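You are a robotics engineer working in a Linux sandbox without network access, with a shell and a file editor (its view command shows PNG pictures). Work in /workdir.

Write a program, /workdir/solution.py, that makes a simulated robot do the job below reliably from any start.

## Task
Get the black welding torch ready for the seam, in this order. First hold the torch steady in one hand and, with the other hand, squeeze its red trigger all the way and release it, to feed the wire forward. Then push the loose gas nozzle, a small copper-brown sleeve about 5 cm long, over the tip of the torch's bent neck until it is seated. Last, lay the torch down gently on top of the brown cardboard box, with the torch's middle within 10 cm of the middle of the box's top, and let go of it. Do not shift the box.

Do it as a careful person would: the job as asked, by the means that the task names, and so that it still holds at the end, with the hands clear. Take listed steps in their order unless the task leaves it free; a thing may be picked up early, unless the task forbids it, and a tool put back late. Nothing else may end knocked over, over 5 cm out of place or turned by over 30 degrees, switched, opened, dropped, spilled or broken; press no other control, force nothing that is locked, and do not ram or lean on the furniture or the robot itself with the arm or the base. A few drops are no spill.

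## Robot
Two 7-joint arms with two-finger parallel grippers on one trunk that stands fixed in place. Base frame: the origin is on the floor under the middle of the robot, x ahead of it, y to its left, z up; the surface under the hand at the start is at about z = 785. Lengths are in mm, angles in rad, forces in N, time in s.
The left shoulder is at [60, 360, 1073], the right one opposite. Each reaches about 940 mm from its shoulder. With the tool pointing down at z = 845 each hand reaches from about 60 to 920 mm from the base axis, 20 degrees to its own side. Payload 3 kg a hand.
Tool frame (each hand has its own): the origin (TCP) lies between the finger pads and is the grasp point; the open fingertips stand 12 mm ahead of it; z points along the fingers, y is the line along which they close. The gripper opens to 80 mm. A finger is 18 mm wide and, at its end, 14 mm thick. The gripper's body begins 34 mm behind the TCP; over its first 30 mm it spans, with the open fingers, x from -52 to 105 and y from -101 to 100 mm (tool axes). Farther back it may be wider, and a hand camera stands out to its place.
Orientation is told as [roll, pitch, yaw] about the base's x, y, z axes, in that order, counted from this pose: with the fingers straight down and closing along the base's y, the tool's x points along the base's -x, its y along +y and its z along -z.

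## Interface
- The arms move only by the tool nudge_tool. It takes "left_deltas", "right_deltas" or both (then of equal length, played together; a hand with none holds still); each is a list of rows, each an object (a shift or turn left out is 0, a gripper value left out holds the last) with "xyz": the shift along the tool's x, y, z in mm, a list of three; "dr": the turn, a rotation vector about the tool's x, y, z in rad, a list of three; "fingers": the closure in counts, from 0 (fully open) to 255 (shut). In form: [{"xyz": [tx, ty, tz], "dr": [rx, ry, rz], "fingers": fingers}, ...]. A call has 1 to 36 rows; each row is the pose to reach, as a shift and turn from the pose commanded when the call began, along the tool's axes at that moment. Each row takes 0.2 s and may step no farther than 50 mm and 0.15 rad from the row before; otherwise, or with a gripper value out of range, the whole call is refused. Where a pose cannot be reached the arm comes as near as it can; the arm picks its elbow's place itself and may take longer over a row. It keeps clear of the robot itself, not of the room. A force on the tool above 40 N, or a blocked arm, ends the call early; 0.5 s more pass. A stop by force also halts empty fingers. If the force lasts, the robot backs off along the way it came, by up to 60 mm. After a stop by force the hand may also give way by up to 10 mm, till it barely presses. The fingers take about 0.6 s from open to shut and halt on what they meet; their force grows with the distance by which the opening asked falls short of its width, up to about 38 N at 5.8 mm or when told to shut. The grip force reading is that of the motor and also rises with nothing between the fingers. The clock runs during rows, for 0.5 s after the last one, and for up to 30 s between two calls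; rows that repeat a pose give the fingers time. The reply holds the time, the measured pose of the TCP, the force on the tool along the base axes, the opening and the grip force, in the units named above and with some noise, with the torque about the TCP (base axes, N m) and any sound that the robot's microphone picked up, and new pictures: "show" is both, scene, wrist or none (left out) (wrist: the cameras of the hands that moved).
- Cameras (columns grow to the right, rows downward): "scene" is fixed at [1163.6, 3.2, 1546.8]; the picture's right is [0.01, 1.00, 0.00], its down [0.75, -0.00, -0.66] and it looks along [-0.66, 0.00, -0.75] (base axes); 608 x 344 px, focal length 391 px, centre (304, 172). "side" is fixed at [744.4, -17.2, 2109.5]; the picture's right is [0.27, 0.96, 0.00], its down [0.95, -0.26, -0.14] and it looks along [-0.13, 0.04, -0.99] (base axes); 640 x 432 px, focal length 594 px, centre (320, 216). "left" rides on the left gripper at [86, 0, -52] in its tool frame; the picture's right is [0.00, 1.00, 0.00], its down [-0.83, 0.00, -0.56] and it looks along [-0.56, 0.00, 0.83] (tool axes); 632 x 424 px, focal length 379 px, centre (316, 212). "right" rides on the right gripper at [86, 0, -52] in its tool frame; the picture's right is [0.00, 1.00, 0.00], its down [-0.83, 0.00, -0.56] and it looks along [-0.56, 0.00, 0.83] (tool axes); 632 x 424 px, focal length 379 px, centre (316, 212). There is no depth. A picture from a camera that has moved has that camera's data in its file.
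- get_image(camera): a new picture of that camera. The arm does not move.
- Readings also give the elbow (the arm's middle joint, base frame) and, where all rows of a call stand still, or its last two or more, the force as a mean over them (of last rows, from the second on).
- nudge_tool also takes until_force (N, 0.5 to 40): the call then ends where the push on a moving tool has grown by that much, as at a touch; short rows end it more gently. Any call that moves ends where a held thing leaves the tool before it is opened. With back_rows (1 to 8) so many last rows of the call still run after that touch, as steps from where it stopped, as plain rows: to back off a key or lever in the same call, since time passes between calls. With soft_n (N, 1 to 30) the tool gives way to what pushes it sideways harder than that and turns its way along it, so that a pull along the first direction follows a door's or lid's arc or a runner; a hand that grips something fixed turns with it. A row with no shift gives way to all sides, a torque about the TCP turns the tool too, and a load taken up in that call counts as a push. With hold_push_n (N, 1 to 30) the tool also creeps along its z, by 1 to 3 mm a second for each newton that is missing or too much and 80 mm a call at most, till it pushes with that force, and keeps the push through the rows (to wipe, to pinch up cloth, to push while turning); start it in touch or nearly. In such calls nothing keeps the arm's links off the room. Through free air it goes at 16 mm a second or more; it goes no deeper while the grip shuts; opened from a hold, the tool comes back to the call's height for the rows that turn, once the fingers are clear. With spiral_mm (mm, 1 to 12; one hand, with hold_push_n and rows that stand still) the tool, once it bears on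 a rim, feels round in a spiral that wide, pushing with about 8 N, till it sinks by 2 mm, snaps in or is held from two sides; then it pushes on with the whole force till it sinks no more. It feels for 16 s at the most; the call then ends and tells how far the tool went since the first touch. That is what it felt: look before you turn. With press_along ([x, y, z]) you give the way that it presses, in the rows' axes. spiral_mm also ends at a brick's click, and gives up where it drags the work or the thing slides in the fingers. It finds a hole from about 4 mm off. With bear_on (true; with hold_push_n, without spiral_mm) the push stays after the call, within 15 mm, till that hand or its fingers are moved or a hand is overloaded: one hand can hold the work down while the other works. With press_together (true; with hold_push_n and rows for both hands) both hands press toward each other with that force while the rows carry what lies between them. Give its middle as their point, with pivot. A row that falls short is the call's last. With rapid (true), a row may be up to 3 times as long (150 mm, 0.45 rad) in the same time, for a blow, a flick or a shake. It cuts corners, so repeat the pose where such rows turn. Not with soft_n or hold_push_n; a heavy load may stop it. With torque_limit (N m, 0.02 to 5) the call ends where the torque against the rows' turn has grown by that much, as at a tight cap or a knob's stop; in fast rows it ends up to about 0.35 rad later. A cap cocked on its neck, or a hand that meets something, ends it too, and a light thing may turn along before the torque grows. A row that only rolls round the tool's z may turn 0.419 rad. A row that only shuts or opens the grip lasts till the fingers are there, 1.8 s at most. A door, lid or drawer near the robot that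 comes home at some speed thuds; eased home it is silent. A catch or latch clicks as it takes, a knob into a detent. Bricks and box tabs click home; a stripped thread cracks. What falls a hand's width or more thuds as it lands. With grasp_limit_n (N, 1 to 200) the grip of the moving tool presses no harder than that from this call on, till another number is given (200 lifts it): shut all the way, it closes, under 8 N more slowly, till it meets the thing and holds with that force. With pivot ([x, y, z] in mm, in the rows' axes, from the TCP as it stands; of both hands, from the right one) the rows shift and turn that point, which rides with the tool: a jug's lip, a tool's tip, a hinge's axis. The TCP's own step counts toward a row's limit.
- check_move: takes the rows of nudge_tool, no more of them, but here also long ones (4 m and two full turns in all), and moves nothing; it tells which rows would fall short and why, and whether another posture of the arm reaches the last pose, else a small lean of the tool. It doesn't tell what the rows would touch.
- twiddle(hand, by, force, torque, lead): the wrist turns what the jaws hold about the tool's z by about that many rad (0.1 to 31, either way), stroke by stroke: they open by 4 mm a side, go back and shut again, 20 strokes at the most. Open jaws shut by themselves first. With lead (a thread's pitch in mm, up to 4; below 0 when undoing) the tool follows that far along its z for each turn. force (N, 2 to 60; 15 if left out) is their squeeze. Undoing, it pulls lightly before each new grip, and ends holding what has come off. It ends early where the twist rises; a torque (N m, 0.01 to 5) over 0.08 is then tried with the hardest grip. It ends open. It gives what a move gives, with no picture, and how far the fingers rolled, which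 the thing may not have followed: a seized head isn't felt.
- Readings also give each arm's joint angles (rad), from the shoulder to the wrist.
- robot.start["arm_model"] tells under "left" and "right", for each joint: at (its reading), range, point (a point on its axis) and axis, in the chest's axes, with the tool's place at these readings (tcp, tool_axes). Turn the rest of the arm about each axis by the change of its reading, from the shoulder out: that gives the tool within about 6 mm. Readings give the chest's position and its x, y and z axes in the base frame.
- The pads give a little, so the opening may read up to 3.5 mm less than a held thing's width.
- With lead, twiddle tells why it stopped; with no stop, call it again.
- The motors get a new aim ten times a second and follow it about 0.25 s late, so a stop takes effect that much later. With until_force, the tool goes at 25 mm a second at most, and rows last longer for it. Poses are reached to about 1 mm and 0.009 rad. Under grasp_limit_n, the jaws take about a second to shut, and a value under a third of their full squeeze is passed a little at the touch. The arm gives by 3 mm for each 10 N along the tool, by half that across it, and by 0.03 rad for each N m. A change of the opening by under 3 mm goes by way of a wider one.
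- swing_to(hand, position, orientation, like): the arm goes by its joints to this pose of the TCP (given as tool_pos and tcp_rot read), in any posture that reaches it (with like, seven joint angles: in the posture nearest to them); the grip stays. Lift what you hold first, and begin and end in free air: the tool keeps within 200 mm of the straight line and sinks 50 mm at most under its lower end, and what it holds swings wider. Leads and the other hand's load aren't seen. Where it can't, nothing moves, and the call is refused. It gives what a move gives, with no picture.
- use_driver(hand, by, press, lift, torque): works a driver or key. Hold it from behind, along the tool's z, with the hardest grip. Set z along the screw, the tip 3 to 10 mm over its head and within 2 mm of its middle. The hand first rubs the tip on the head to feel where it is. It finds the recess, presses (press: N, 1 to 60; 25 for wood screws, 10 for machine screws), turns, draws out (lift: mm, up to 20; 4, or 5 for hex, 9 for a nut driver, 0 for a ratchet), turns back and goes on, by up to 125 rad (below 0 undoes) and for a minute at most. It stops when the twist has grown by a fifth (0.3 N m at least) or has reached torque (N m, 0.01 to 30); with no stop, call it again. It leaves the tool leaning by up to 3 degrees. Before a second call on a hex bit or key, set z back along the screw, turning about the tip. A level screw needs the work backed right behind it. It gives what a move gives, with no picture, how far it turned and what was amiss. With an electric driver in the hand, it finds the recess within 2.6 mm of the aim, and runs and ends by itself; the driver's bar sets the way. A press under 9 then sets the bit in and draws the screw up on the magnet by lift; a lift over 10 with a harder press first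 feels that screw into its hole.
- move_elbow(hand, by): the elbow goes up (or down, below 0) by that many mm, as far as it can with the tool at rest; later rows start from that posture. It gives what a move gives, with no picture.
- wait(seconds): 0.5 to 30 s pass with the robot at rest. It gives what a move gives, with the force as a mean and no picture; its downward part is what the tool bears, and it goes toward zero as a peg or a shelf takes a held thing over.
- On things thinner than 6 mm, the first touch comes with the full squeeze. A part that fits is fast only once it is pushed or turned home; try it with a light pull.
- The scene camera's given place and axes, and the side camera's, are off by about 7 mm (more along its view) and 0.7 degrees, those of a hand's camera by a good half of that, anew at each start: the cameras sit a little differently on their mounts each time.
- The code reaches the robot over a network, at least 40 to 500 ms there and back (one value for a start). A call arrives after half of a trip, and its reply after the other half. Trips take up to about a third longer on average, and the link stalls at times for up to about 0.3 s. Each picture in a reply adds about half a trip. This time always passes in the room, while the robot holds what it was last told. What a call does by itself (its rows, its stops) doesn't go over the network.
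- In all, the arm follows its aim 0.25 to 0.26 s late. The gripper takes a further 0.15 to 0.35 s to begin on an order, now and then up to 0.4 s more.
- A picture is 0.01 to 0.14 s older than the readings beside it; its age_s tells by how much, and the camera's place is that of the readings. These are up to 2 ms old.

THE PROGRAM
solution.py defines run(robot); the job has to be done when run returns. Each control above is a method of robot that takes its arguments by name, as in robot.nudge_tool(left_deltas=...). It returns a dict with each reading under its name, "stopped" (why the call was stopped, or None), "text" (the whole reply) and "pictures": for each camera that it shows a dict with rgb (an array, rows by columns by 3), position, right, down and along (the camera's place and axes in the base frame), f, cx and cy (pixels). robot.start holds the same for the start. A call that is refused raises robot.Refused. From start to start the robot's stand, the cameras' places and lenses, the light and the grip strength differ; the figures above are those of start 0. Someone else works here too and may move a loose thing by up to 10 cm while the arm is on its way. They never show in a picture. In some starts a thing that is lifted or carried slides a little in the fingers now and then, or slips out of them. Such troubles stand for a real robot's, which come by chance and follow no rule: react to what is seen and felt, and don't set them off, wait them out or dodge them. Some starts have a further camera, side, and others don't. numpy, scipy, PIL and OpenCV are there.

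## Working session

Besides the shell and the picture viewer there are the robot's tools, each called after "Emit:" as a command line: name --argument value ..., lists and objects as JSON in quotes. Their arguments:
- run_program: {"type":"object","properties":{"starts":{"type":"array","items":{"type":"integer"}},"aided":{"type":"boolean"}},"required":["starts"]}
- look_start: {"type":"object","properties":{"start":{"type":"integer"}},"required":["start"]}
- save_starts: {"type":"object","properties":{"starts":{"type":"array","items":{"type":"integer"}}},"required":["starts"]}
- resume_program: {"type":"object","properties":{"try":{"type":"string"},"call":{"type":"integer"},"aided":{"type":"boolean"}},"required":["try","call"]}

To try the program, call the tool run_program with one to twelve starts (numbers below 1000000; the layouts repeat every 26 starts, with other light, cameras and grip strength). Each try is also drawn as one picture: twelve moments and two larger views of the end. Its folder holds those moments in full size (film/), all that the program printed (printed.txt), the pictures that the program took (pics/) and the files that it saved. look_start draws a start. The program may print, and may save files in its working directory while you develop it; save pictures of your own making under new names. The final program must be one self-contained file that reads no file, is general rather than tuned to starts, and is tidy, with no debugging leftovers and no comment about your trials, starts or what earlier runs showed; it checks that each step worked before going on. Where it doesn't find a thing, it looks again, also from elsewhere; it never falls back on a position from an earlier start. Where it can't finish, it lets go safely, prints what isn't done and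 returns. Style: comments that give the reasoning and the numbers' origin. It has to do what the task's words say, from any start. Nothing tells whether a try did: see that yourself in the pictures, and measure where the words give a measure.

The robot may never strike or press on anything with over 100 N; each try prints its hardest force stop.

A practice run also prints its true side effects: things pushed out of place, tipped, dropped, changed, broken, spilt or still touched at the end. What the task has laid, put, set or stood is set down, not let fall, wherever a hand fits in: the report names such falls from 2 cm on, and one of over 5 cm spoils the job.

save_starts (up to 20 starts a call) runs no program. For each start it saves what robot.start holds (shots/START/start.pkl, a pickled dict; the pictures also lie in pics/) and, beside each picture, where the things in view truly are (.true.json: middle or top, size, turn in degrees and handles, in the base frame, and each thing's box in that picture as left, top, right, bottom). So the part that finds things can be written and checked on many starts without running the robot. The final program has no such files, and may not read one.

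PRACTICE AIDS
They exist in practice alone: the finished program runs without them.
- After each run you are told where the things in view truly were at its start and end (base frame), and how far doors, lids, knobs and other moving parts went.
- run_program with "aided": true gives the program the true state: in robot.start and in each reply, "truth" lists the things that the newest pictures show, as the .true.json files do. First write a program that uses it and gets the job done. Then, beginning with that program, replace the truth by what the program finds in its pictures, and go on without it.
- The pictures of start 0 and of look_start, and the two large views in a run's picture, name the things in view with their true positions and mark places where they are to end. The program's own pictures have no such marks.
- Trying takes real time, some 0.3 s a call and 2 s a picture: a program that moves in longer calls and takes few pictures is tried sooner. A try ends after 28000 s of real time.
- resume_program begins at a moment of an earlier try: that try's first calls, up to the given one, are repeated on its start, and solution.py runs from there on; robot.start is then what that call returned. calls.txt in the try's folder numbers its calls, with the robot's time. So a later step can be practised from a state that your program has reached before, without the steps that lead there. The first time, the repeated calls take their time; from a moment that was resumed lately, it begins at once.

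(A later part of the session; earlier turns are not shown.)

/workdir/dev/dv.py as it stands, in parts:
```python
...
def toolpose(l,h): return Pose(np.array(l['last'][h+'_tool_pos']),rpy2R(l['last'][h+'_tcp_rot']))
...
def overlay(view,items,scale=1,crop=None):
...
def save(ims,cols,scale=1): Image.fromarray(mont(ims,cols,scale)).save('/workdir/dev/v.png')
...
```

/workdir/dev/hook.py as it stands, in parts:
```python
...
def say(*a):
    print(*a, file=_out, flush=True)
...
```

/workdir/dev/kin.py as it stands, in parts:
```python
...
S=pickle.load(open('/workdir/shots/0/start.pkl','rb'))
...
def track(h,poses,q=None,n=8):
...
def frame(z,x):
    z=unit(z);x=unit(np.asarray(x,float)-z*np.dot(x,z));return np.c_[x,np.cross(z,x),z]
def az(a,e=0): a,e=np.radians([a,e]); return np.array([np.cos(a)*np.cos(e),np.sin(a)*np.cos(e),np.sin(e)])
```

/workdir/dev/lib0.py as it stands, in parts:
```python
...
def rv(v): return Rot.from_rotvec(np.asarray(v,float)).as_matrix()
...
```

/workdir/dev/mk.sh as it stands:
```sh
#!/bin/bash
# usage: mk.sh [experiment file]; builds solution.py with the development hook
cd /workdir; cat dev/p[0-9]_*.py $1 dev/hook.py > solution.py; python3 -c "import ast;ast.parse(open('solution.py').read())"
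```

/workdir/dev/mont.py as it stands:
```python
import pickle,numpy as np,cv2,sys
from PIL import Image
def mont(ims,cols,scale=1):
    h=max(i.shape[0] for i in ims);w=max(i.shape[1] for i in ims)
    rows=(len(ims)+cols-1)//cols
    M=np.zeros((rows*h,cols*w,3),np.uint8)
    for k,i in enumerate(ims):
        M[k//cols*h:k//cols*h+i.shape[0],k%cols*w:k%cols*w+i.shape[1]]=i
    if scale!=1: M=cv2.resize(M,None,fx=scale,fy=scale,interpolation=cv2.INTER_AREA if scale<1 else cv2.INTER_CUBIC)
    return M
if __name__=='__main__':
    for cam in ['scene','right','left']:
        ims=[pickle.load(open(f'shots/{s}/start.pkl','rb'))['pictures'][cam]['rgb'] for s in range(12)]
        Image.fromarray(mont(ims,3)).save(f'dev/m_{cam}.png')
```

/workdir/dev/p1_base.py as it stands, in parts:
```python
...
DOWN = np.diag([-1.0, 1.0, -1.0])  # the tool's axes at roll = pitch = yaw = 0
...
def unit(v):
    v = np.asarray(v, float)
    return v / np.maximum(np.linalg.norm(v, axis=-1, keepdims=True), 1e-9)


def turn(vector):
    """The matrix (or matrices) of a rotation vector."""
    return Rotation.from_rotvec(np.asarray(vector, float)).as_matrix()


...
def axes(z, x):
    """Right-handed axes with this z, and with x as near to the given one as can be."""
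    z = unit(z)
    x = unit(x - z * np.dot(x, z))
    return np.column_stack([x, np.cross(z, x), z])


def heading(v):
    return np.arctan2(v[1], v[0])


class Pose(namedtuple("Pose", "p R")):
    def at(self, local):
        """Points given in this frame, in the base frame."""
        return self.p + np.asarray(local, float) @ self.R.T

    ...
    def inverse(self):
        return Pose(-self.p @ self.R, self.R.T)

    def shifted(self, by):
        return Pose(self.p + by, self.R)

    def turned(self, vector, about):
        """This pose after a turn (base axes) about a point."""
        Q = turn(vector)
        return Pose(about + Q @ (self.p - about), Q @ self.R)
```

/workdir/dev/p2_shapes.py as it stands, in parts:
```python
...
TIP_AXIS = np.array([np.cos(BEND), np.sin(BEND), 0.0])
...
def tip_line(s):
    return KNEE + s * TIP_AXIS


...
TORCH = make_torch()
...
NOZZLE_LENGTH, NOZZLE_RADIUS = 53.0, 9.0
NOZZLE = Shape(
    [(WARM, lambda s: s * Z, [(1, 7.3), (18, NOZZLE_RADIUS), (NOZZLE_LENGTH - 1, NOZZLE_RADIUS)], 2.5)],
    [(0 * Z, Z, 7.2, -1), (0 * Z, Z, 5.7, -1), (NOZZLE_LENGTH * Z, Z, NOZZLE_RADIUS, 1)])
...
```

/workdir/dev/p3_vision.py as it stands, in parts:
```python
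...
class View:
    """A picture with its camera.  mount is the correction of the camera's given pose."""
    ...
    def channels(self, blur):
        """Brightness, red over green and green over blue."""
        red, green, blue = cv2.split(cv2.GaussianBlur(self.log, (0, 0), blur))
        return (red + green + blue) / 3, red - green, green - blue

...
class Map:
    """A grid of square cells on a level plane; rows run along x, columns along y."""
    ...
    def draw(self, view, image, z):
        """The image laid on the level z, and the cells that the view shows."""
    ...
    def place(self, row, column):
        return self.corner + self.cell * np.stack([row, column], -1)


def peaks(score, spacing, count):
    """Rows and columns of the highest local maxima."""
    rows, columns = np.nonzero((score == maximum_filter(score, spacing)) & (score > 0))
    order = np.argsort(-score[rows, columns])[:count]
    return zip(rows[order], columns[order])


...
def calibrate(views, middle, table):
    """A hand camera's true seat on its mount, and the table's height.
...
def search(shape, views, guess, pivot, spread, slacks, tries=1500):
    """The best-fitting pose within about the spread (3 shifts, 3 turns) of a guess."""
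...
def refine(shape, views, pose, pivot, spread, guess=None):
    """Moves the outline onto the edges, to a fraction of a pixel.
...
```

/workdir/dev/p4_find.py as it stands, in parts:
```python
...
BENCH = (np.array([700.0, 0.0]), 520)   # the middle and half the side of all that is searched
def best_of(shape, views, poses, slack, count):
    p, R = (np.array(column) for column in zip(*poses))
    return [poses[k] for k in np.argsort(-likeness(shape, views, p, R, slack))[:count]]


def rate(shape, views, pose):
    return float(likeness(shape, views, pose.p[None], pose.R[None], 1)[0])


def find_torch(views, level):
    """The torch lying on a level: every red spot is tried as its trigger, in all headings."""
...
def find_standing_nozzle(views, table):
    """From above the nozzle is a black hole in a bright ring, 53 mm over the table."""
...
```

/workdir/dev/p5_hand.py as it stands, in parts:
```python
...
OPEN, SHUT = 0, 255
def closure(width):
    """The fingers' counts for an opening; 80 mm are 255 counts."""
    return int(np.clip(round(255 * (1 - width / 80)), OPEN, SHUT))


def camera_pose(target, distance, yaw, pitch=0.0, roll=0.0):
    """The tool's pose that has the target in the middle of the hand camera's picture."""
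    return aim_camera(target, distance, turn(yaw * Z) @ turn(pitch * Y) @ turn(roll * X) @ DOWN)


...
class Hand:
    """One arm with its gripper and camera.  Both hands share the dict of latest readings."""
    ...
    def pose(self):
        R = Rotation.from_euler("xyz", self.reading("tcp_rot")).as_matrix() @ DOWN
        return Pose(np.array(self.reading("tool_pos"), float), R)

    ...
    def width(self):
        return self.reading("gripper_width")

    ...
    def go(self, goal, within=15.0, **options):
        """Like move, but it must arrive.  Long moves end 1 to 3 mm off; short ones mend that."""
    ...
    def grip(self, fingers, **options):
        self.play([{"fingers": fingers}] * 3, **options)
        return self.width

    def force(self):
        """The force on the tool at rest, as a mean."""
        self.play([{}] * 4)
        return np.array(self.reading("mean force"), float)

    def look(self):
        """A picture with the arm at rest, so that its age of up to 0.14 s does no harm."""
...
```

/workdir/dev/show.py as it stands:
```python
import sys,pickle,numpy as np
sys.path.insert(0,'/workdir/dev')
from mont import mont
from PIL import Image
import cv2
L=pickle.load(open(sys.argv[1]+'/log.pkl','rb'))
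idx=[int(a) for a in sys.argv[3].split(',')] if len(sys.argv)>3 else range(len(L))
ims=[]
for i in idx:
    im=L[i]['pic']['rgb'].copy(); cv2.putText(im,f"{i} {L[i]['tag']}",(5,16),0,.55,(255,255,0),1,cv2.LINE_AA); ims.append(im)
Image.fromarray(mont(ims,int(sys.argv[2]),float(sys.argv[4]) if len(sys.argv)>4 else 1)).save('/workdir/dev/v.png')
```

View /workdir/dev/v.png

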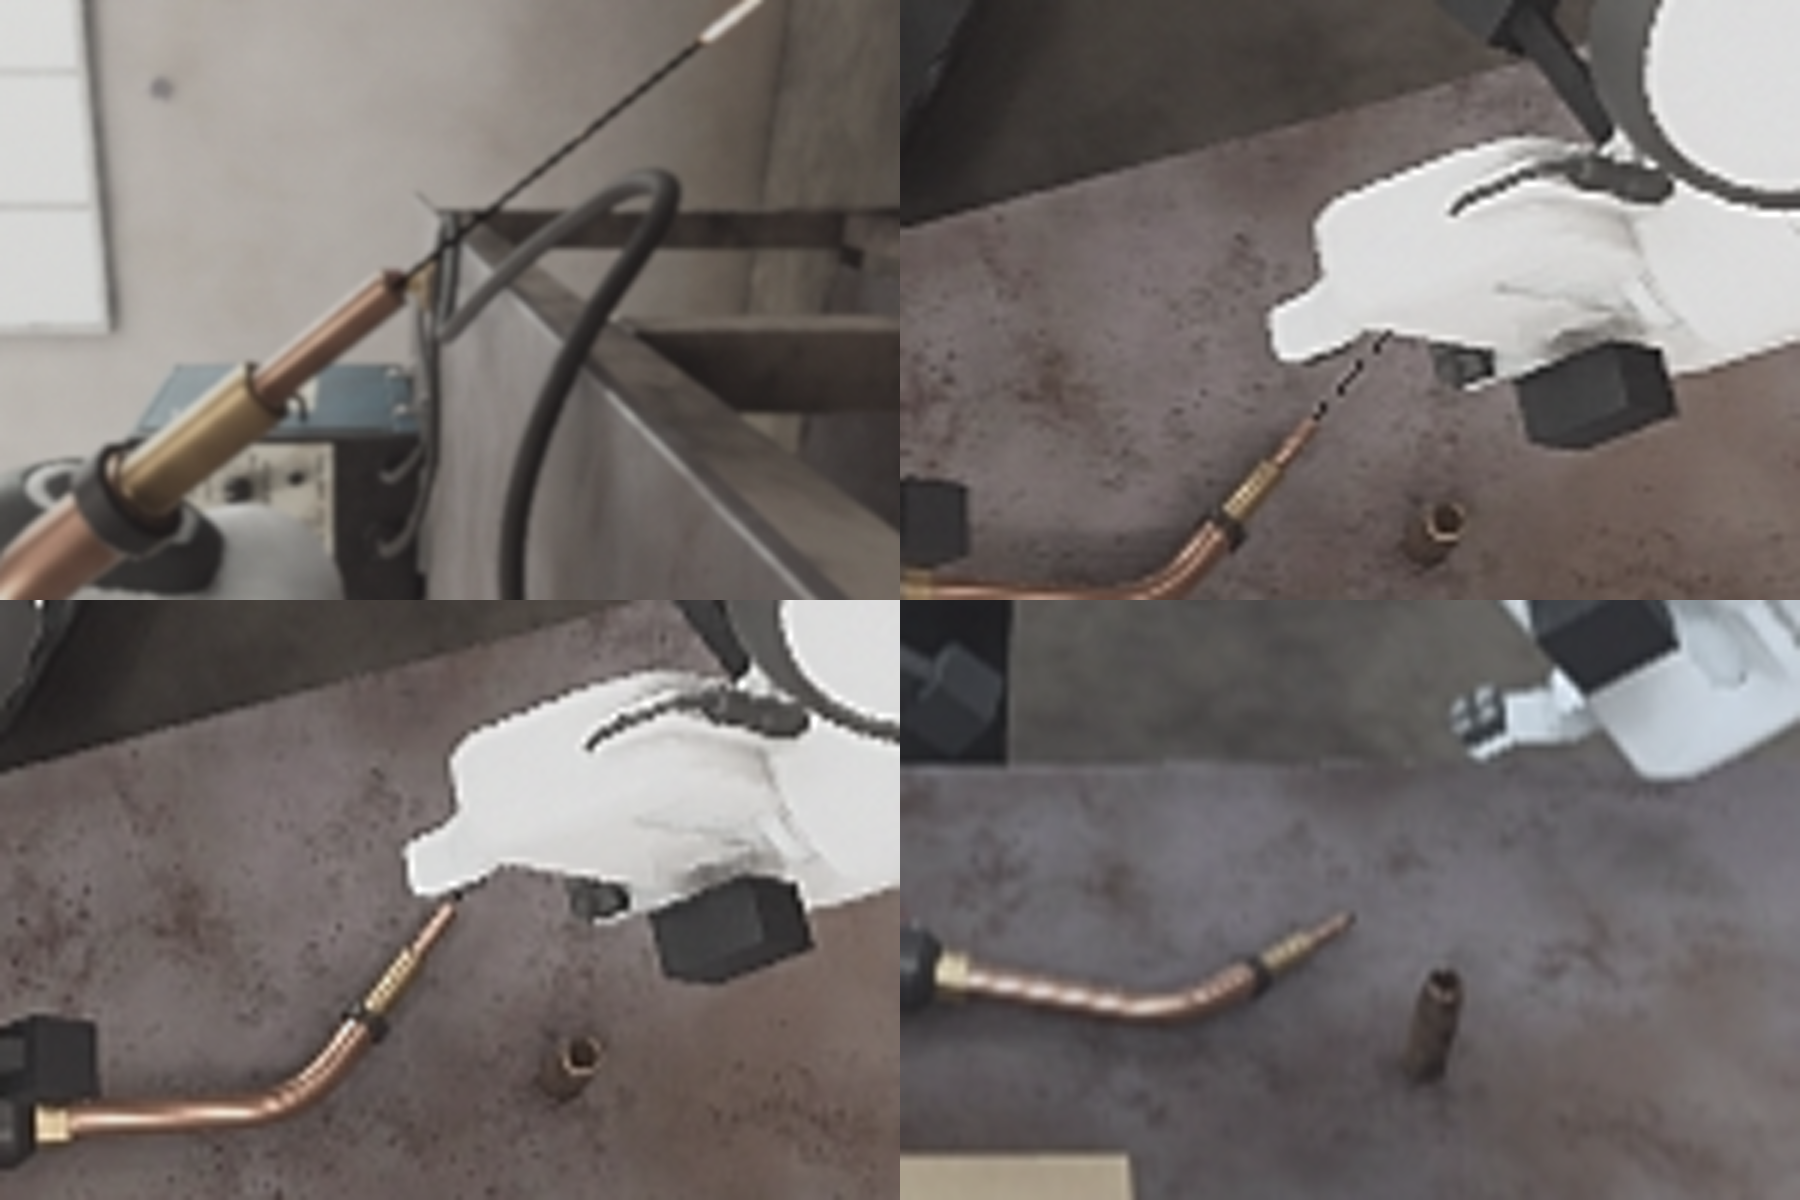

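```bash
cd /workdir; cat > dev/t.py <<'E'
exec(open('/workdir/dev/kin.py').read())
np.set_printoptions(precision=2,suppress=True,linewidth=170)
for h in('left','right'):print(np.array(S['arm_model'][h]['range']).T)
Z=np.array([0,0,1.])
for y in (240,140):
  for a in (-52,-75):
    z=az(a,-10)
    for roll in (-50,0,50):
        R=frame(z,Z)@rv([0,0,np.radians(roll)])
        print(y,a,roll,end=' ')
        import io,contextlib
        f=io.StringIO()
        with contextlib.redirect_stdout(f): track('left',[([600,y-20,900],frame(-Z,az(270))),([500,y,900],frame(z,Z)),([500,y,875],R)])
        print(f.getvalue().split('\n')[-2])
E
python3 dev/t.py
```

```text
[[-2.86 -1.73 -2.86  0.1  -2.86 -0.58 -3.65]
 [ 2.86  1.73  2.86  3.04  2.86  3.12  2.08]]
[[-2.86 -1.73 -2.86  0.1  -2.86 -0.58 -3.65]
 [ 2.86  1.73  2.86  3.04  2.86  3.12  2.08]]
240 -52 -50 left [500 240 875] [-0.03  0.26 -0.03  2.7   2.14  1.3   1.04] err 0.0 margin 0.34 elbow [ 219.  367. 1358.] wrist [372. 380. 996.]
240 -52 0 left [500 240 875] [ 0.02  0.26 -0.08  2.7   2.14  1.31  0.17] err 0.0 margin 0.34 elbow [ 220.  364. 1358.] wrist [372. 379. 996.]
240 -52 50 left [500 240 875] [ 0.06  0.26 -0.11  2.7   2.14  1.32 -0.7 ] err 0.0 margin 0.34 elbow [ 220.  360. 1358.] wrist [372. 379. 996.]
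240 -75 -50 left [500 240 875] [-0.04  0.36 -0.11  2.51  1.65  1.41  1.16] err 0.0 margin 0.53 elbow [ 247.  376. 1341.] wrist [427. 416. 994.]
240 -75 0 left [500 240 875] [-0.03  0.36 -0.12  2.51  1.65  1.41  0.28] err 0.0 margin 0.53 elbow [ 247.  375. 1341.] wrist [427. 416. 994.]
240 -75 50 left [500 240 875] [-0.02  0.36 -0.13  2.51  1.65  1.41 -0.59] err 0.0 margin 0.53 elbow [ 247.  375. 1341.] wrist [427. 416. 994.]
140 -52 -50 left [500 140 875] [0.2  0.27 0.04 2.66 2.44 1.23 1.  ] err 0.0 margin 0.38 elbow [ 220.  324. 1355.] wrist [375. 282. 997.]
140 -52 0 left [500 140 875] [ 0.27  0.27 -0.03  2.66  2.45  1.24  0.14] err 0.0 margin 0.37 elbow [ 218.  318. 1355.] wrist [374. 281. 997.]
140 -52 50 left [500 140 875] [ 0.34  0.27 -0.08  2.66  2.45  1.25 -0.72] err 0.0 margin 0.37 elbow [ 217.  313. 1355.] wrist [373. 281. 997.]
140 -75 -50 left [500 140 875] [ 0.21  0.35 -0.09  2.51  1.9   1.33  1.15] err 0.0 margin 0.52 elbow [ 244.  328. 1341.] wrist [428. 316. 994.]
140 -75 0 left [500 140 875] [ 0.25  0.35 -0.13  2.51  1.91  1.34  0.28] err 0.0 margin 0.52 elbow [ 243.  324. 1341.] wrist [428. 316. 994.]
140 -75 50 left [500 140 875] [ 0.28  0.36 -0.16  2.51  1.91  1.35 -0.59] err 0.0 margin 0.52 elbow [ 243.  321. 1341.] wrist [427. 316. 994.]
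```

```bash
cd /workdir; cat > dev/e6.py <<'E'
def az(a,e=0): a,e=np.radians([a,e]); return np.array([np.cos(a)*np.cos(e),np.sin(a)*np.cos(e),np.sin(e)])
def eul(R): return np.degrees(Rotation.from_matrix(R).as_euler('xyz')).round(1)
def run(robot):
    rd=dict(robot.start)
    rd.update(robot.wait(seconds=.5))
    L,R=Hand(robot,rd,'left'),Hand(robot,rd,'right')
    R.go(Pose(np.array([550,-60,1000.]),R.pose.R))
    R.go(Pose(np.array([480,-380,1100.]),DOWN),fingers=0)
    L.go(Pose(np.array([540,300,1100.]),DOWN))
    for h,tg,s in ((L,np.array([600,190,785.]),1),(R,np.array([560,-20,785.]),-1)):
        V=[]
        for d,yaw,pitch,roll,dx,dy in [(400,0,.55,0,0,0),(288,-1.29,-.2,.2,60,-80),(286,1.3,-.2,-.19,31,80),(398,-.64,.7,.45,-60,-78)][:4 if s>0 else 3]:
            h.go(camera_pose(tg+[dx,dy*s,0],d,yaw*s,pitch,roll*s));V.append(h.look())
        h.mount,z,n=calibrate(V,tg,785);say(h.name,h.mount,z,n)
        if h is L: N,q=find_standing_nozzle(V,785);say('nozzle',N.p,q)
        else: T,q=find_torch(V,785);say('torch',T.p,eul(T.R),q)
        h.go(Pose(np.array([480,380*s,1100.]),DOWN))
    say(repr(L.mount.tolist()),repr(R.mount.tolist()),T.p.tolist(),T.R.tolist(),N.p.tolist())
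    # left takes the nozzle
    G=Pose(N.p-[0,0,20],axes(-Z,az(270)))
    L.go(G.shifted(60*Z),fingers=closure(45),within=1);L.look()
    L.go(G,step=8,until_force=5,within=.8)
    L.grip(SHUT);L.look()
    L.go(G.shifted(60*Z),step=10);L.look()
    L.go(Pose(np.array([500,340,950.]),axes(az(-52,-30),Z)),step=25);L.look()
    # right takes the neck
    u=T.R[:,0];g=Pose(T.at(85*X),axes(-Z,-u))
    R.go(g.shifted(100*Z),fingers=closure(45),within=1);R.look()
    R.go(g,step=8,until_force=5,within=.8)
    R.grip(SHUT);R.look()
    side=unit(np.cross(u,Z));rear=T.at(-125*X)
    for a in (4,8,12,15):
        R.go(g.turned(np.radians(a)*side,rear),step=8);R.force()
    R.look()
    T2=R.pose*(g.inverse()*T);tip=T2.at(tip_line(80));d=T2.R@TIP_AXIS;say('tip',tip,d)
    say(T2.p.tolist(),T2.R.tolist())
    for roll in (-.8,.8,0):
        Rr=axes(-d,Z)@turn(roll*Z)
        L.go(Pose(tip+d*90+(50 if roll else 20)*Rr[:,0],Rr),step=25);L.look()
E
dev/mk.sh dev/e6.py
```

```text
(no output)
```

Emit:
resume_program --try "007_start0" --call 58 --aided true

```text
start 0: the program crashed; ended at 167 s after 29 calls; force stops 0; side effects: torch/cap tipped; picture: runs/010_start0/film.png
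truly, at the start (base frame, mm): welding torch middle [532.0, -74.0, 804.0], turned -90.0 degrees; torch trigger middle [552.0, -84.0, 803.0], turned to -0.0 degrees (shut 0.0, open 8.0); wire carton middle [790.0, -10.0, 820.0], turned -90.0 degrees; gas nozzle middle [600.0, 220.0, 811.0], turned -90.0 degrees; butt joint plate middle [764.0, 240.0, 787.0], turned -90.0 degrees; butt joint plate middle [816.0, 240.0, 787.0], turned -90.0 degrees; angle bracket middle [787.0, -200.0, 804.0], turned -90.0 degrees; fillet base plate middle [770.0, -200.0, 787.0], turned -90.0 degrees; box section offcut middle [830.0, 442.0, 812.0], turned 0.0 degrees
truly, at the end (base frame, mm): welding torch middle [528.0, 10.0, 799.0], turned -142.0 degrees; torch trigger middle [533.0, -12.0, 800.0], turned to -0.0 degrees (shut 0.0, open 8.0); wire carton middle [790.0, -10.0, 820.0], turned -90.0 degrees; gas nozzle middle [588.0, 220.0, 794.0], turned -161.0 degrees; butt joint plate middle [764.0, 240.0, 787.0], turned -90.0 degrees; butt joint plate middle [816.0, 240.0, 787.0], turned -90.0 degrees; box section offcut middle [830.0, 442.0, 812.0], turned 0.0 degrees; torch cable middle [418.0, -599.0, 716.0]; square tube middle [964.0, 411.0, 865.0], turned 0.0 degrees
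truly, parts that move: torch trigger turns from 0 (shut) to 8 (open) degrees: -0 at the start, -0 to -0 on the way, -0 at the end
Traceback (most recent call last):
  File "solution.py", line 733, in run
    try: _run0(robot)
         ~~~~~^^^^^^^
  File "solution.py", line 686, in run
    L.go(Pose(np.array([500,340,950.]),axes(az(-52,-30),Z)),step=25);L.look()
    ~~~~^^^^^^^^^^^^^^^^^^^^^^^^^^^^^^^^^^^^^^^^^^^^^^^^^^^^^^^^^^^^
  File "solution.py", line 637, in go
    raise Trouble(f"the {self.name} hand was {stopped}")
<run_path>.Trouble: the left hand was stopped in row 10 (left hand): the held thing left the tool; the commanded pose is now the measured one
```

```bash
cd /workdir; tail -n +38 runs/010_start0/trace.txt | grep -v trigger| cut -c1-250; python3 dev/show.py runs/010_start0 3 7,8,9; ls runs/010_start0/film
```

```text
[3.249933043378222, -2.1131030133463233, -8.62044475639123, -0.005404695439818741, -0.0012968508373008766, 0.0023420401825055637] [2.251861001090482, -2.3890820570319016, 5.80059956294848, -0.006382143465469336, 0.0009131833322643891, -0.006222958053
 20  151.2 l                              n17 [600.2 220.5 875.7] [0.   0.   1.57] F [-0.5, -0.4, -0.7] T [0.01, 0.01, 0.04] w 44.5   
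 21  152.4 l                              n2  [600.2 219.  877.1] [0.   0.   1.57] F [1.2, -0.6, -0.9] T [0.06, -0.01, 0.01] w 44.5   
 22  153.6 l                              n2  [600.2 219.  877.1] [0.   0.   1.57] F [-0.2, -0.5, 0.9] T [0.03, -0.02, 0.04] w 44.5   
        truth {'name': 'gas nozzle', 'centre': [600.0, 220.0, 811.0], 'yaw': -90.0, 'tilt': 0}
 23  157.2 l                              n11 [600.6 219.1 817.5] [0.   0.   1.57] F [0.8, -1.0, 0.2] T [-0.03, 0.0, -0.01] w 44.5 {'until_force': 5}  
 24  159.0 l grip                         n3  [600.5 219.1 817.5] [0.   0.   1.57] F [-0.6, -0.3, -0.3] T [0.01, 0.01, 0.02] w 17.7   
 25  160.1 l                              n2  [600.5 219.1 817.5] [0.   0.   1.57] F [0.3, 0.2, 0.6] T [0.01, 0.01, -0.04] w 17.7   
        truth {'name': 'gas nozzle', 'centre': [600.0, 220.0, 812.0], 'yaw': -90.0, 'tilt': 0}
 26  162.8 l                              n9  [599.8 218.8 877.7] [0.   0.   1.57] F [0.0, 0.2, -1.2] T [-0.02, 0.02, -0.01] w 17.7   
 27  164.0 l                              n2  [599.8 218.8 877.5] [0.   0.   1.57] F [-0.4, -0.4, 0.2] T [0.0, 0.0, -0.02] w 17.7   
        truth {'name': 'gas nozzle', 'centre': [600.0, 220.0, 871.0], 'yaw': -90.0, 'tilt': 0}
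 28  166.9 l                              n14 [531.9 301.6 926.9] [-0.11  0.71  1.95] F [-1.5, 0.6, 1.0] T [-0.04, -0.03, 0.01] w 0.0  stopped in row 10 (left hand): the held thing left the tool; the commanded pose is now the measured one 
00_84s.png
01_84s.png
02_92s.png
03_103s.png
04_110s.png
05_117s.png
06_123s.png
07_132s.png
08_139s.png
09_157s.png
10_167s.png
11_167s.png
```

View /workdir/dev/v.png

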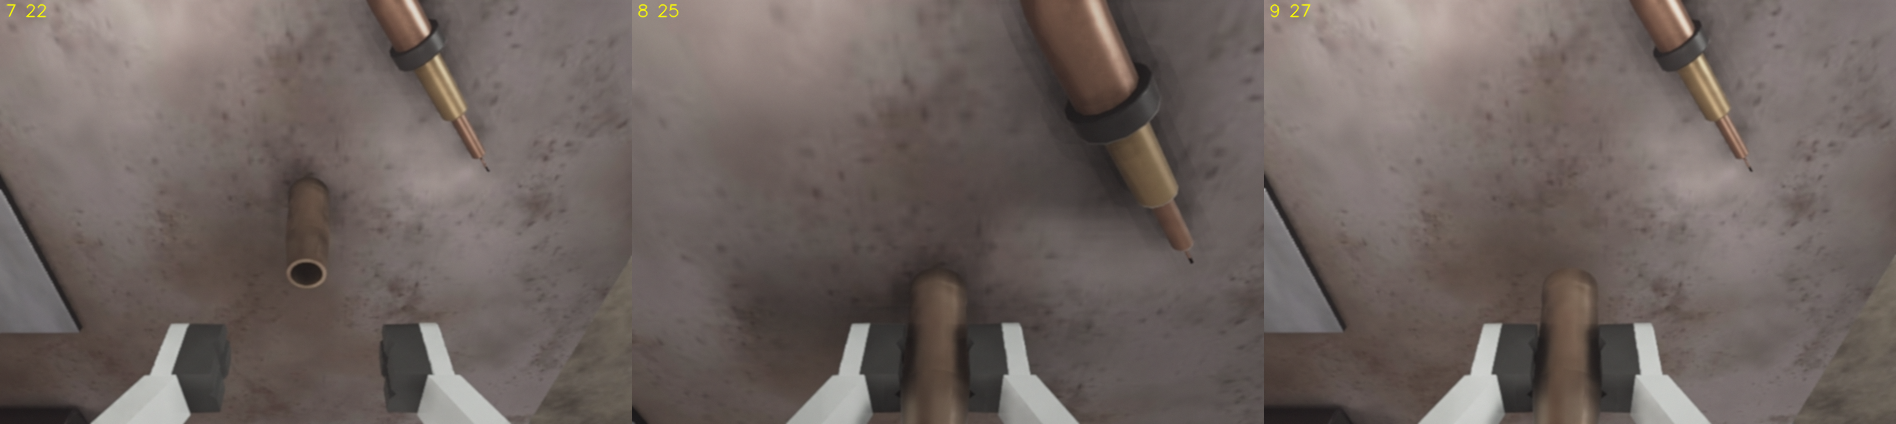

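View /workdir/runs/010_start0/film.png

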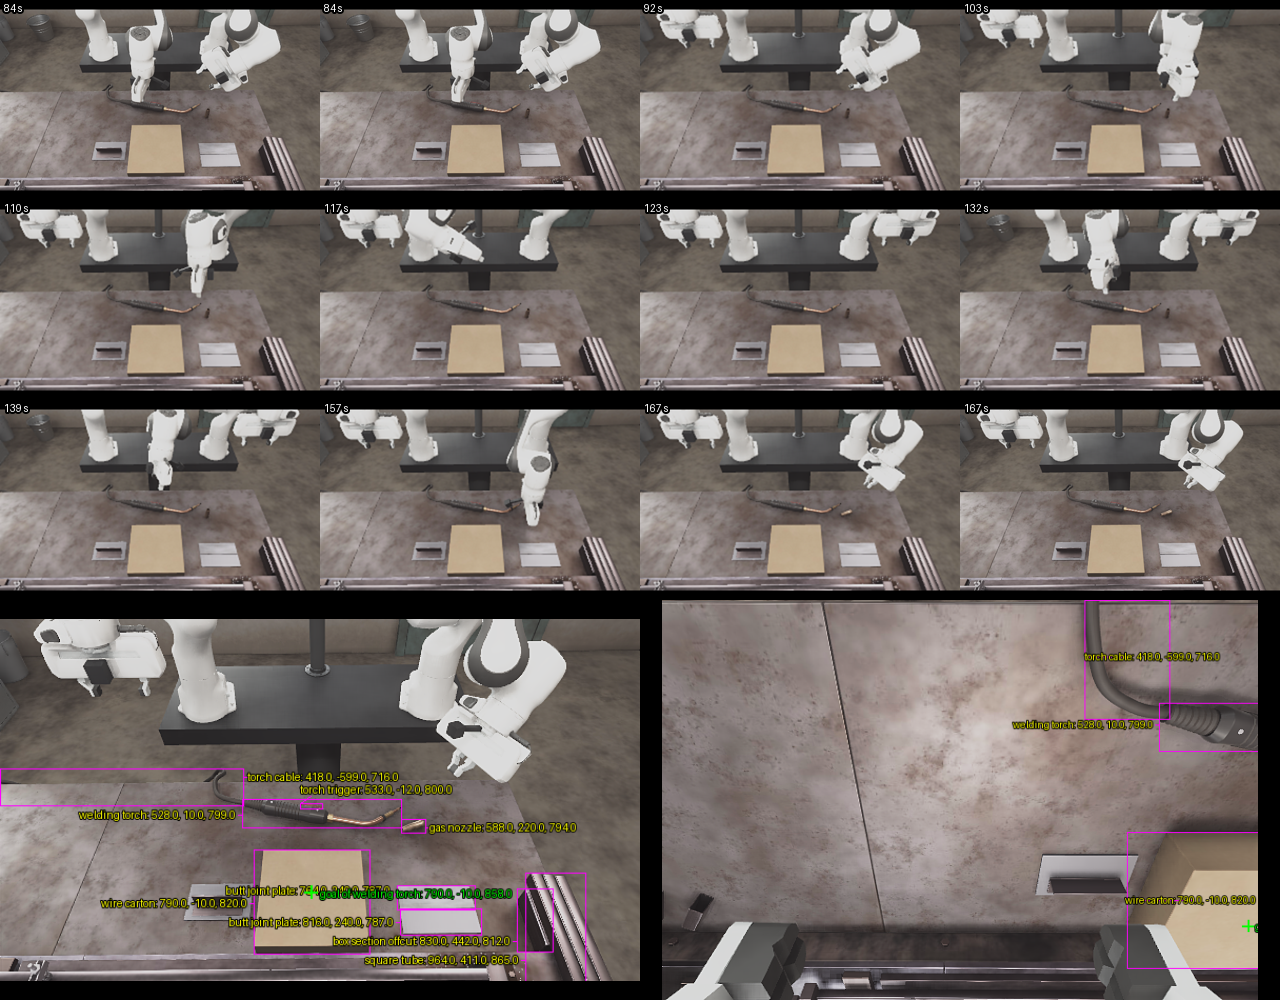

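```bash
cd /workdir; tail -2 runs/010_start0/calls.txt; grep "^\[3.2" runs/010_start0/trace.txt; cat > dev/ex.py <<'E'
def az(a,e=0): a,e=np.radians([a,e]); return np.array([np.cos(a)*np.cos(e),np.sin(a)*np.cos(e),np.sin(e)])
def eul(R): return np.degrees(Rotation.from_matrix(R).as_euler('xyz')).round(1)
def hands(robot):
    rd=dict(robot.start)
    rd.update(robot.wait(seconds=.5))
    L,R=Hand(robot,rd,'left'),Hand(robot,rd,'right')
    L.mount=np.array([3.25,-2.11,-8.62,-0.0054,-0.0013,0.00234]);R.mount=np.array([2.25,-2.39,5.8,-0.00638,0.00091,-0.00622])
    return L,R
E
cat dev/ex.py - > dev/e7.py <<'E'
def run(robot):
    L,R=hands(robot)
    tg=np.array([590,220,794.])
    for d,yaw,pitch,roll in [(400,0,.55,0),(300,1,.2,0),(300,-.8,.2,0),(220,0,.3,0),(220,1.5,.0,0)]:
        L.go(camera_pose(tg,d,yaw,pitch,roll),fingers=0);L.look()
E
dev/mk.sh dev/e7.py
```

```text
86 164.0 s nudge_tool
87 166.9 s nudge_tool
[3.249933043378222, -2.1131030133463233, -8.62044475639123, -0.005404695439818741, -0.0012968508373008766, 0.0023420401825055637] [2.251861001090482, -2.3890820570319016, 5.80059956294848, -0.006382143465469336, 0.0009131833322643891, -0.006222958053440678] [558.8777831916652, -3.3705495449756815, 803.3340392873373] [[0.21506605873598605, -0.9701406769643623, -0.1121323204027184], [0.9761858944358297, 0.2102118822771951, 0.05359164164305216], [-0.028419885367257175, -0.12098773263685532, 0.9922470854918668]] [600.203875922552, 219.52228008847885, 837.3172811025071]
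```

Emit:
resume_program --try "010_start0" --call 87 --aided true

```text
start 0: the program ran to its end; ended at 195 s after 11 calls; force stops 0; side effects: torch/cap tipped; picture: runs/011_start0/film.png
truly, at the start (base frame, mm): welding torch middle [532.0, -74.0, 804.0], turned -90.0 degrees; torch trigger middle [552.0, -84.0, 803.0], turned to -0.0 degrees (shut 0.0, open 8.0); wire carton middle [790.0, -10.0, 820.0], turned -90.0 degrees; gas nozzle middle [600.0, 220.0, 811.0], turned -90.0 degrees; butt joint plate middle [764.0, 240.0, 787.0], turned -90.0 degrees; butt joint plate middle [816.0, 240.0, 787.0], turned -90.0 degrees; angle bracket middle [787.0, -200.0, 804.0], turned -90.0 degrees; fillet base plate middle [770.0, -200.0, 787.0], turned -90.0 degrees; box section offcut middle [830.0, 442.0, 812.0], turned 0.0 degrees
truly, at the end (base frame, mm): welding torch middle [528.0, 10.0, 799.0], turned -142.0 degrees; torch trigger middle [533.0, -12.0, 800.0], turned to -0.0 degrees (shut 0.0, open 8.0); wire carton middle [790.0, -10.0, 820.0], turned -90.0 degrees; butt joint plate middle [764.0, 240.0, 787.0], turned -90.0 degrees; gas nozzle middle [490.0, 365.0, 794.0], turned 52.0 degrees; butt joint plate middle [816.0, 240.0, 787.0], turned -90.0 degrees; box section offcut middle [830.0, 442.0, 812.0], turned 0.0 degrees; fillet base plate middle [770.0, -200.0, 787.0], turned -90.0 degrees; torch cable middle [418.0, -599.0, 716.0]; angle bracket middle [787.0, -200.0, 804.0], turned -90.0 degrees; square tube middle [964.0, 411.0, 865.0], turned 0.0 degrees
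truly, parts that move: torch trigger turns from 0 (shut) to 8 (open) degrees: -0 at the start, -0 to -0 on the way, -0 at the end
```

```bash
cd /workdir; grep -v trigger runs/011_start0/trace.txt | cut -c1-200 | tail -4; python3 dev/show.py runs/011_start0 3
```

```text
        truth {'name': 'gas nozzle', 'centre': [490.0, 365.0, 794.0], 'yaw': 52.0, 'tilt': 91}
  9  193.9 l                              n16 [586.8 180.8 924.3] [0.  0.  1.5] F [0.3, 0.1, -0.4] T [0.0, 0.0, 0.0] w 80.1   
 10  195.2 l                              n2  [586.8 180.9 924.4] [0.  0.  1.5] F [0.1, 0.3, 0.2] T [-0.01, -0.01, -0.03] w 80.1   
        truth {'name': 'gas nozzle', 'centre': [490.0, 365.0, 794.0], 'yaw': 52.0, 'tilt': 91}
```

View /workdir/dev/v.png

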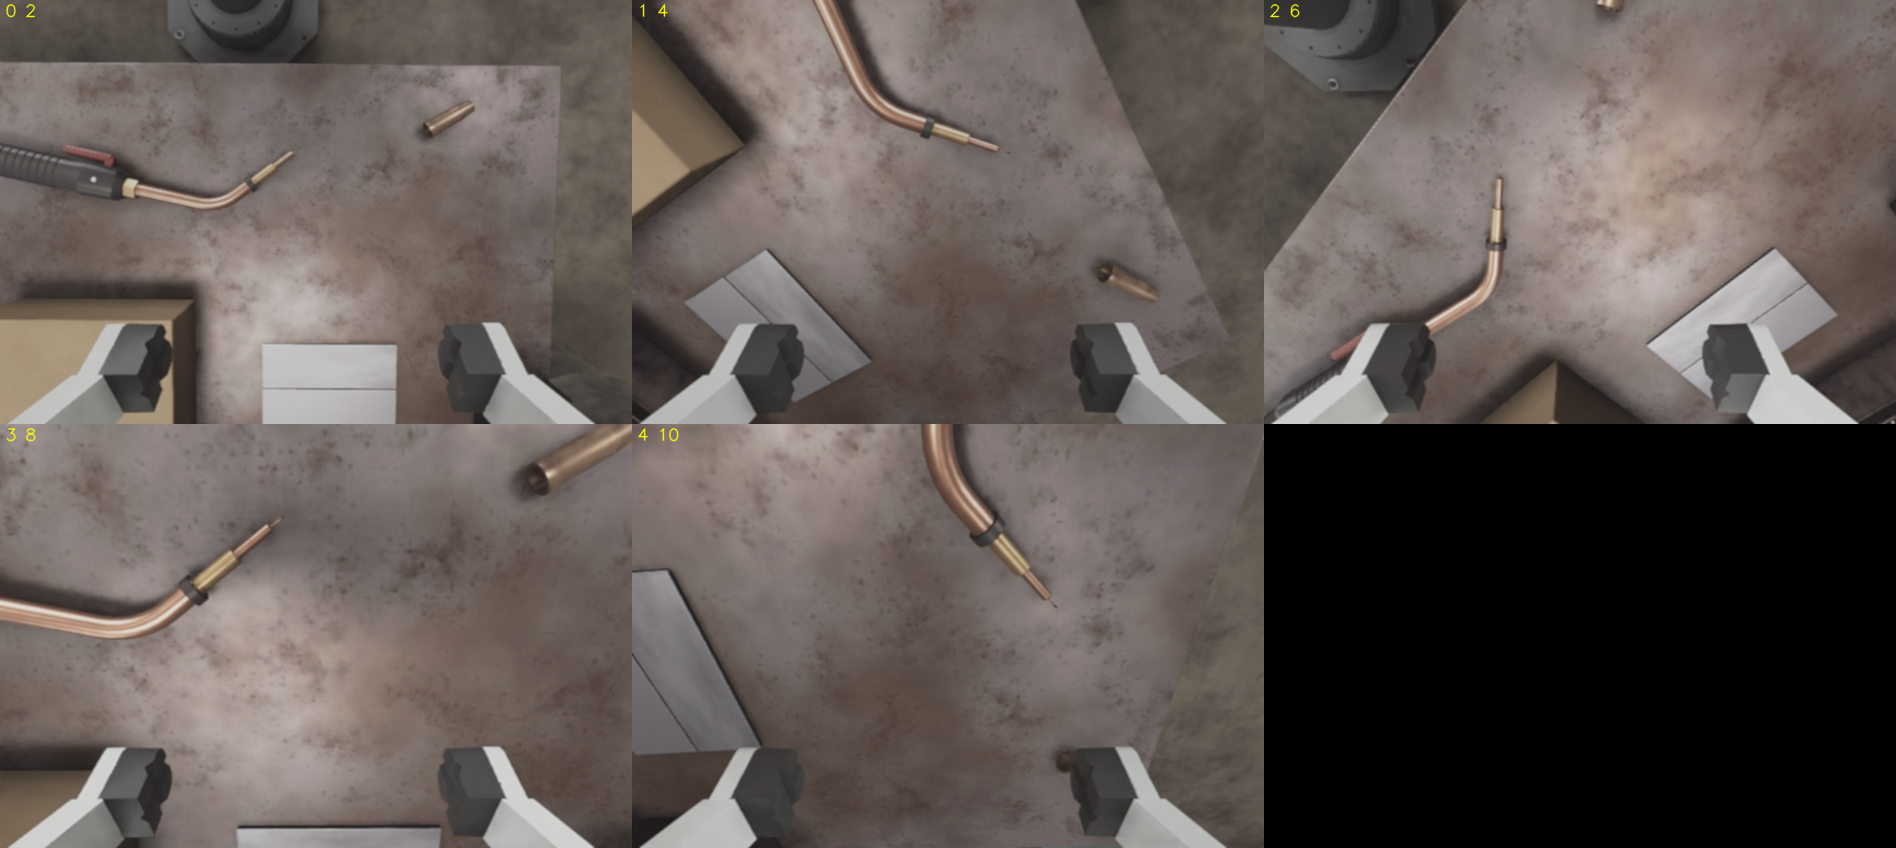

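```bash
cd /workdir; cat >> dev/p4_find.py <<'E'
def lying_nozzle(middle, yaw):
    R = axes(turn(yaw * Z) @ X, Z)
    return Pose(middle - R @ NOZZLE_MIDDLE, R)


def find_lying_nozzle(views, table, torch):
    """On its side the nozzle is a short bar, yellower than the table and its red stains."""
    grid, level = Map(*BENCH, 2), table + NOZZLE_RADIUS
    total, count = 0.0, 0.5
    for view in views:
        yellow, seen = grid.draw(view, view.channels(1.0)[2], level)
        excess = cv2.GaussianBlur(yellow, (0, 0), 2) - cv2.medianBlur(cv2.blur(yellow, (15, 15)), 5)
        total, count = total + excess * seen, count + seen
    neck = torch.at(TORCH.centre)[:, :2]
    poses = []
    for at in peaks(total / count, 9, 40):
        spot = grid.place(*at)
        if np.linalg.norm(neck - spot, axis=1).min() > 9:
            poses += [lying_nozzle(np.append(spot, level) + turn(yaw * Z) @ (slide * X), yaw)
                      for yaw in np.radians(np.arange(0, 360, 12)) for slide in (-12, 0, 12)]
    if not poses:
        return None, 0.0
    return max((fit_lying_nozzle(views, pose) for pose in best_of(NOZZLE, views, poses, 3, 4)),
               key=lambda fit: fit[1])


def fit_lying_nozzle(views, guess):
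    """Tries both ways round, since the ends differ by only 3.5 mm in width."""
    fits = []
    for half_turn in (0, np.pi):
        start = guess.turned(half_turn * Z, guess.at(NOZZLE_MIDDLE))
        pose = search(NOZZLE, views, start, NOZZLE_MIDDLE, [0.5, 4, 8, 0.15, 0.01, 0.001], (3, 1.5), 400)
        pose, on_edges = refine(NOZZLE, views, pose, NOZZLE_MIDDLE, [0.5, 3, 3, 0.1, 0.01, 0.001])
        fits.append((pose, on_edges))
    return max(fits, key=lambda fit: fit[1])


E
sed -i 's/^NOZZLE = Shape(/NOZZLE_MIDDLE = NOZZLE_LENGTH \/ 2 * Z\nNOZZLE = Shape(/' dev/p2_shapes.py
cat >> dev/dv.py <<'E'

def lv(l):
    h=l['cam'];P=toolpose(l,h);w=l['last'][h+'_gripper_width']
    v=View(l['pic'],l['mount'],[P.at([[x,s*(w/2+y),z] for x in(-11,11) for y,z in((-2,14),(16,14),(-2,-34),(32,-34))]) for s in(1,-1)]);v.tool=P
    return v
def load(d): return pickle.load(open(glob.glob(f'/workdir/runs/{d}*')[0]+'/log.pkl','rb'))
def eul(R): return np.degrees(Rotation.from_matrix(R).as_euler('xyz')).round(1)
E
cat > dev/t.py <<'E'
exec(open('/workdir/dev/dv.py').read())
V=[lv(l) for l in load('011')]
T=Pose(np.array([558.88,-3.37,803.33]),np.array([[0.21507,-0.97014,-0.11213],[0.97619,0.21021,0.05359],[-0.02842,-0.12099,0.99225]]))
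for vs in (V[:1],V[1:2],V[:2],V[:4]):
    t=time.time();N,q=find_lying_nozzle(vs,785,T);print(N.at(NOZZLE_MIDDLE),np.degrees(heading(N.R[:,2])),q,rate(NOZZLE,vs,N),time.time()-t)
for vs in (V[2:3],V[4:]):
    M,q=find_lying_nozzle(vs,785,T);print('none',M.at(NOZZLE_MIDDLE),q,rate(NOZZLE,vs,M))
save([overlay(v,[(NOZZLE,N)],5,(600,500)) for v in (V[0],V[1],V[3])],3)
E
python3 dev/t.py
```

```text
[490.208 364.062 794.363] -59.629254609849255 1.0 0.5636792634175756 0.6586446762084961
[489.737 363.993 793.997] -59.943084609653305 0.7916666666666666 0.7045938739949444 0.6625022888183594
[490.036 364.233 793.72 ] -59.60947526777863 0.9166666666666666 0.6356178197198113 0.9616410732269287
[489.765 364.202 793.785] -60.22214433718228 0.8297872340425532 0.5843321084006552 1.750678539276123
none [695.584  53.353 793.982] 0.5892857142857143 0.676726565773154
none [807.959 322.02  793.904] 0.5526315789473685 0.5504016783179408/workdir/dev/p3_vision.py:224: RuntimeWarning: divide by zero encountered in divide
  stride = np.minimum(spread, slack * np.append(np.ones(3), 1 / reach))
```

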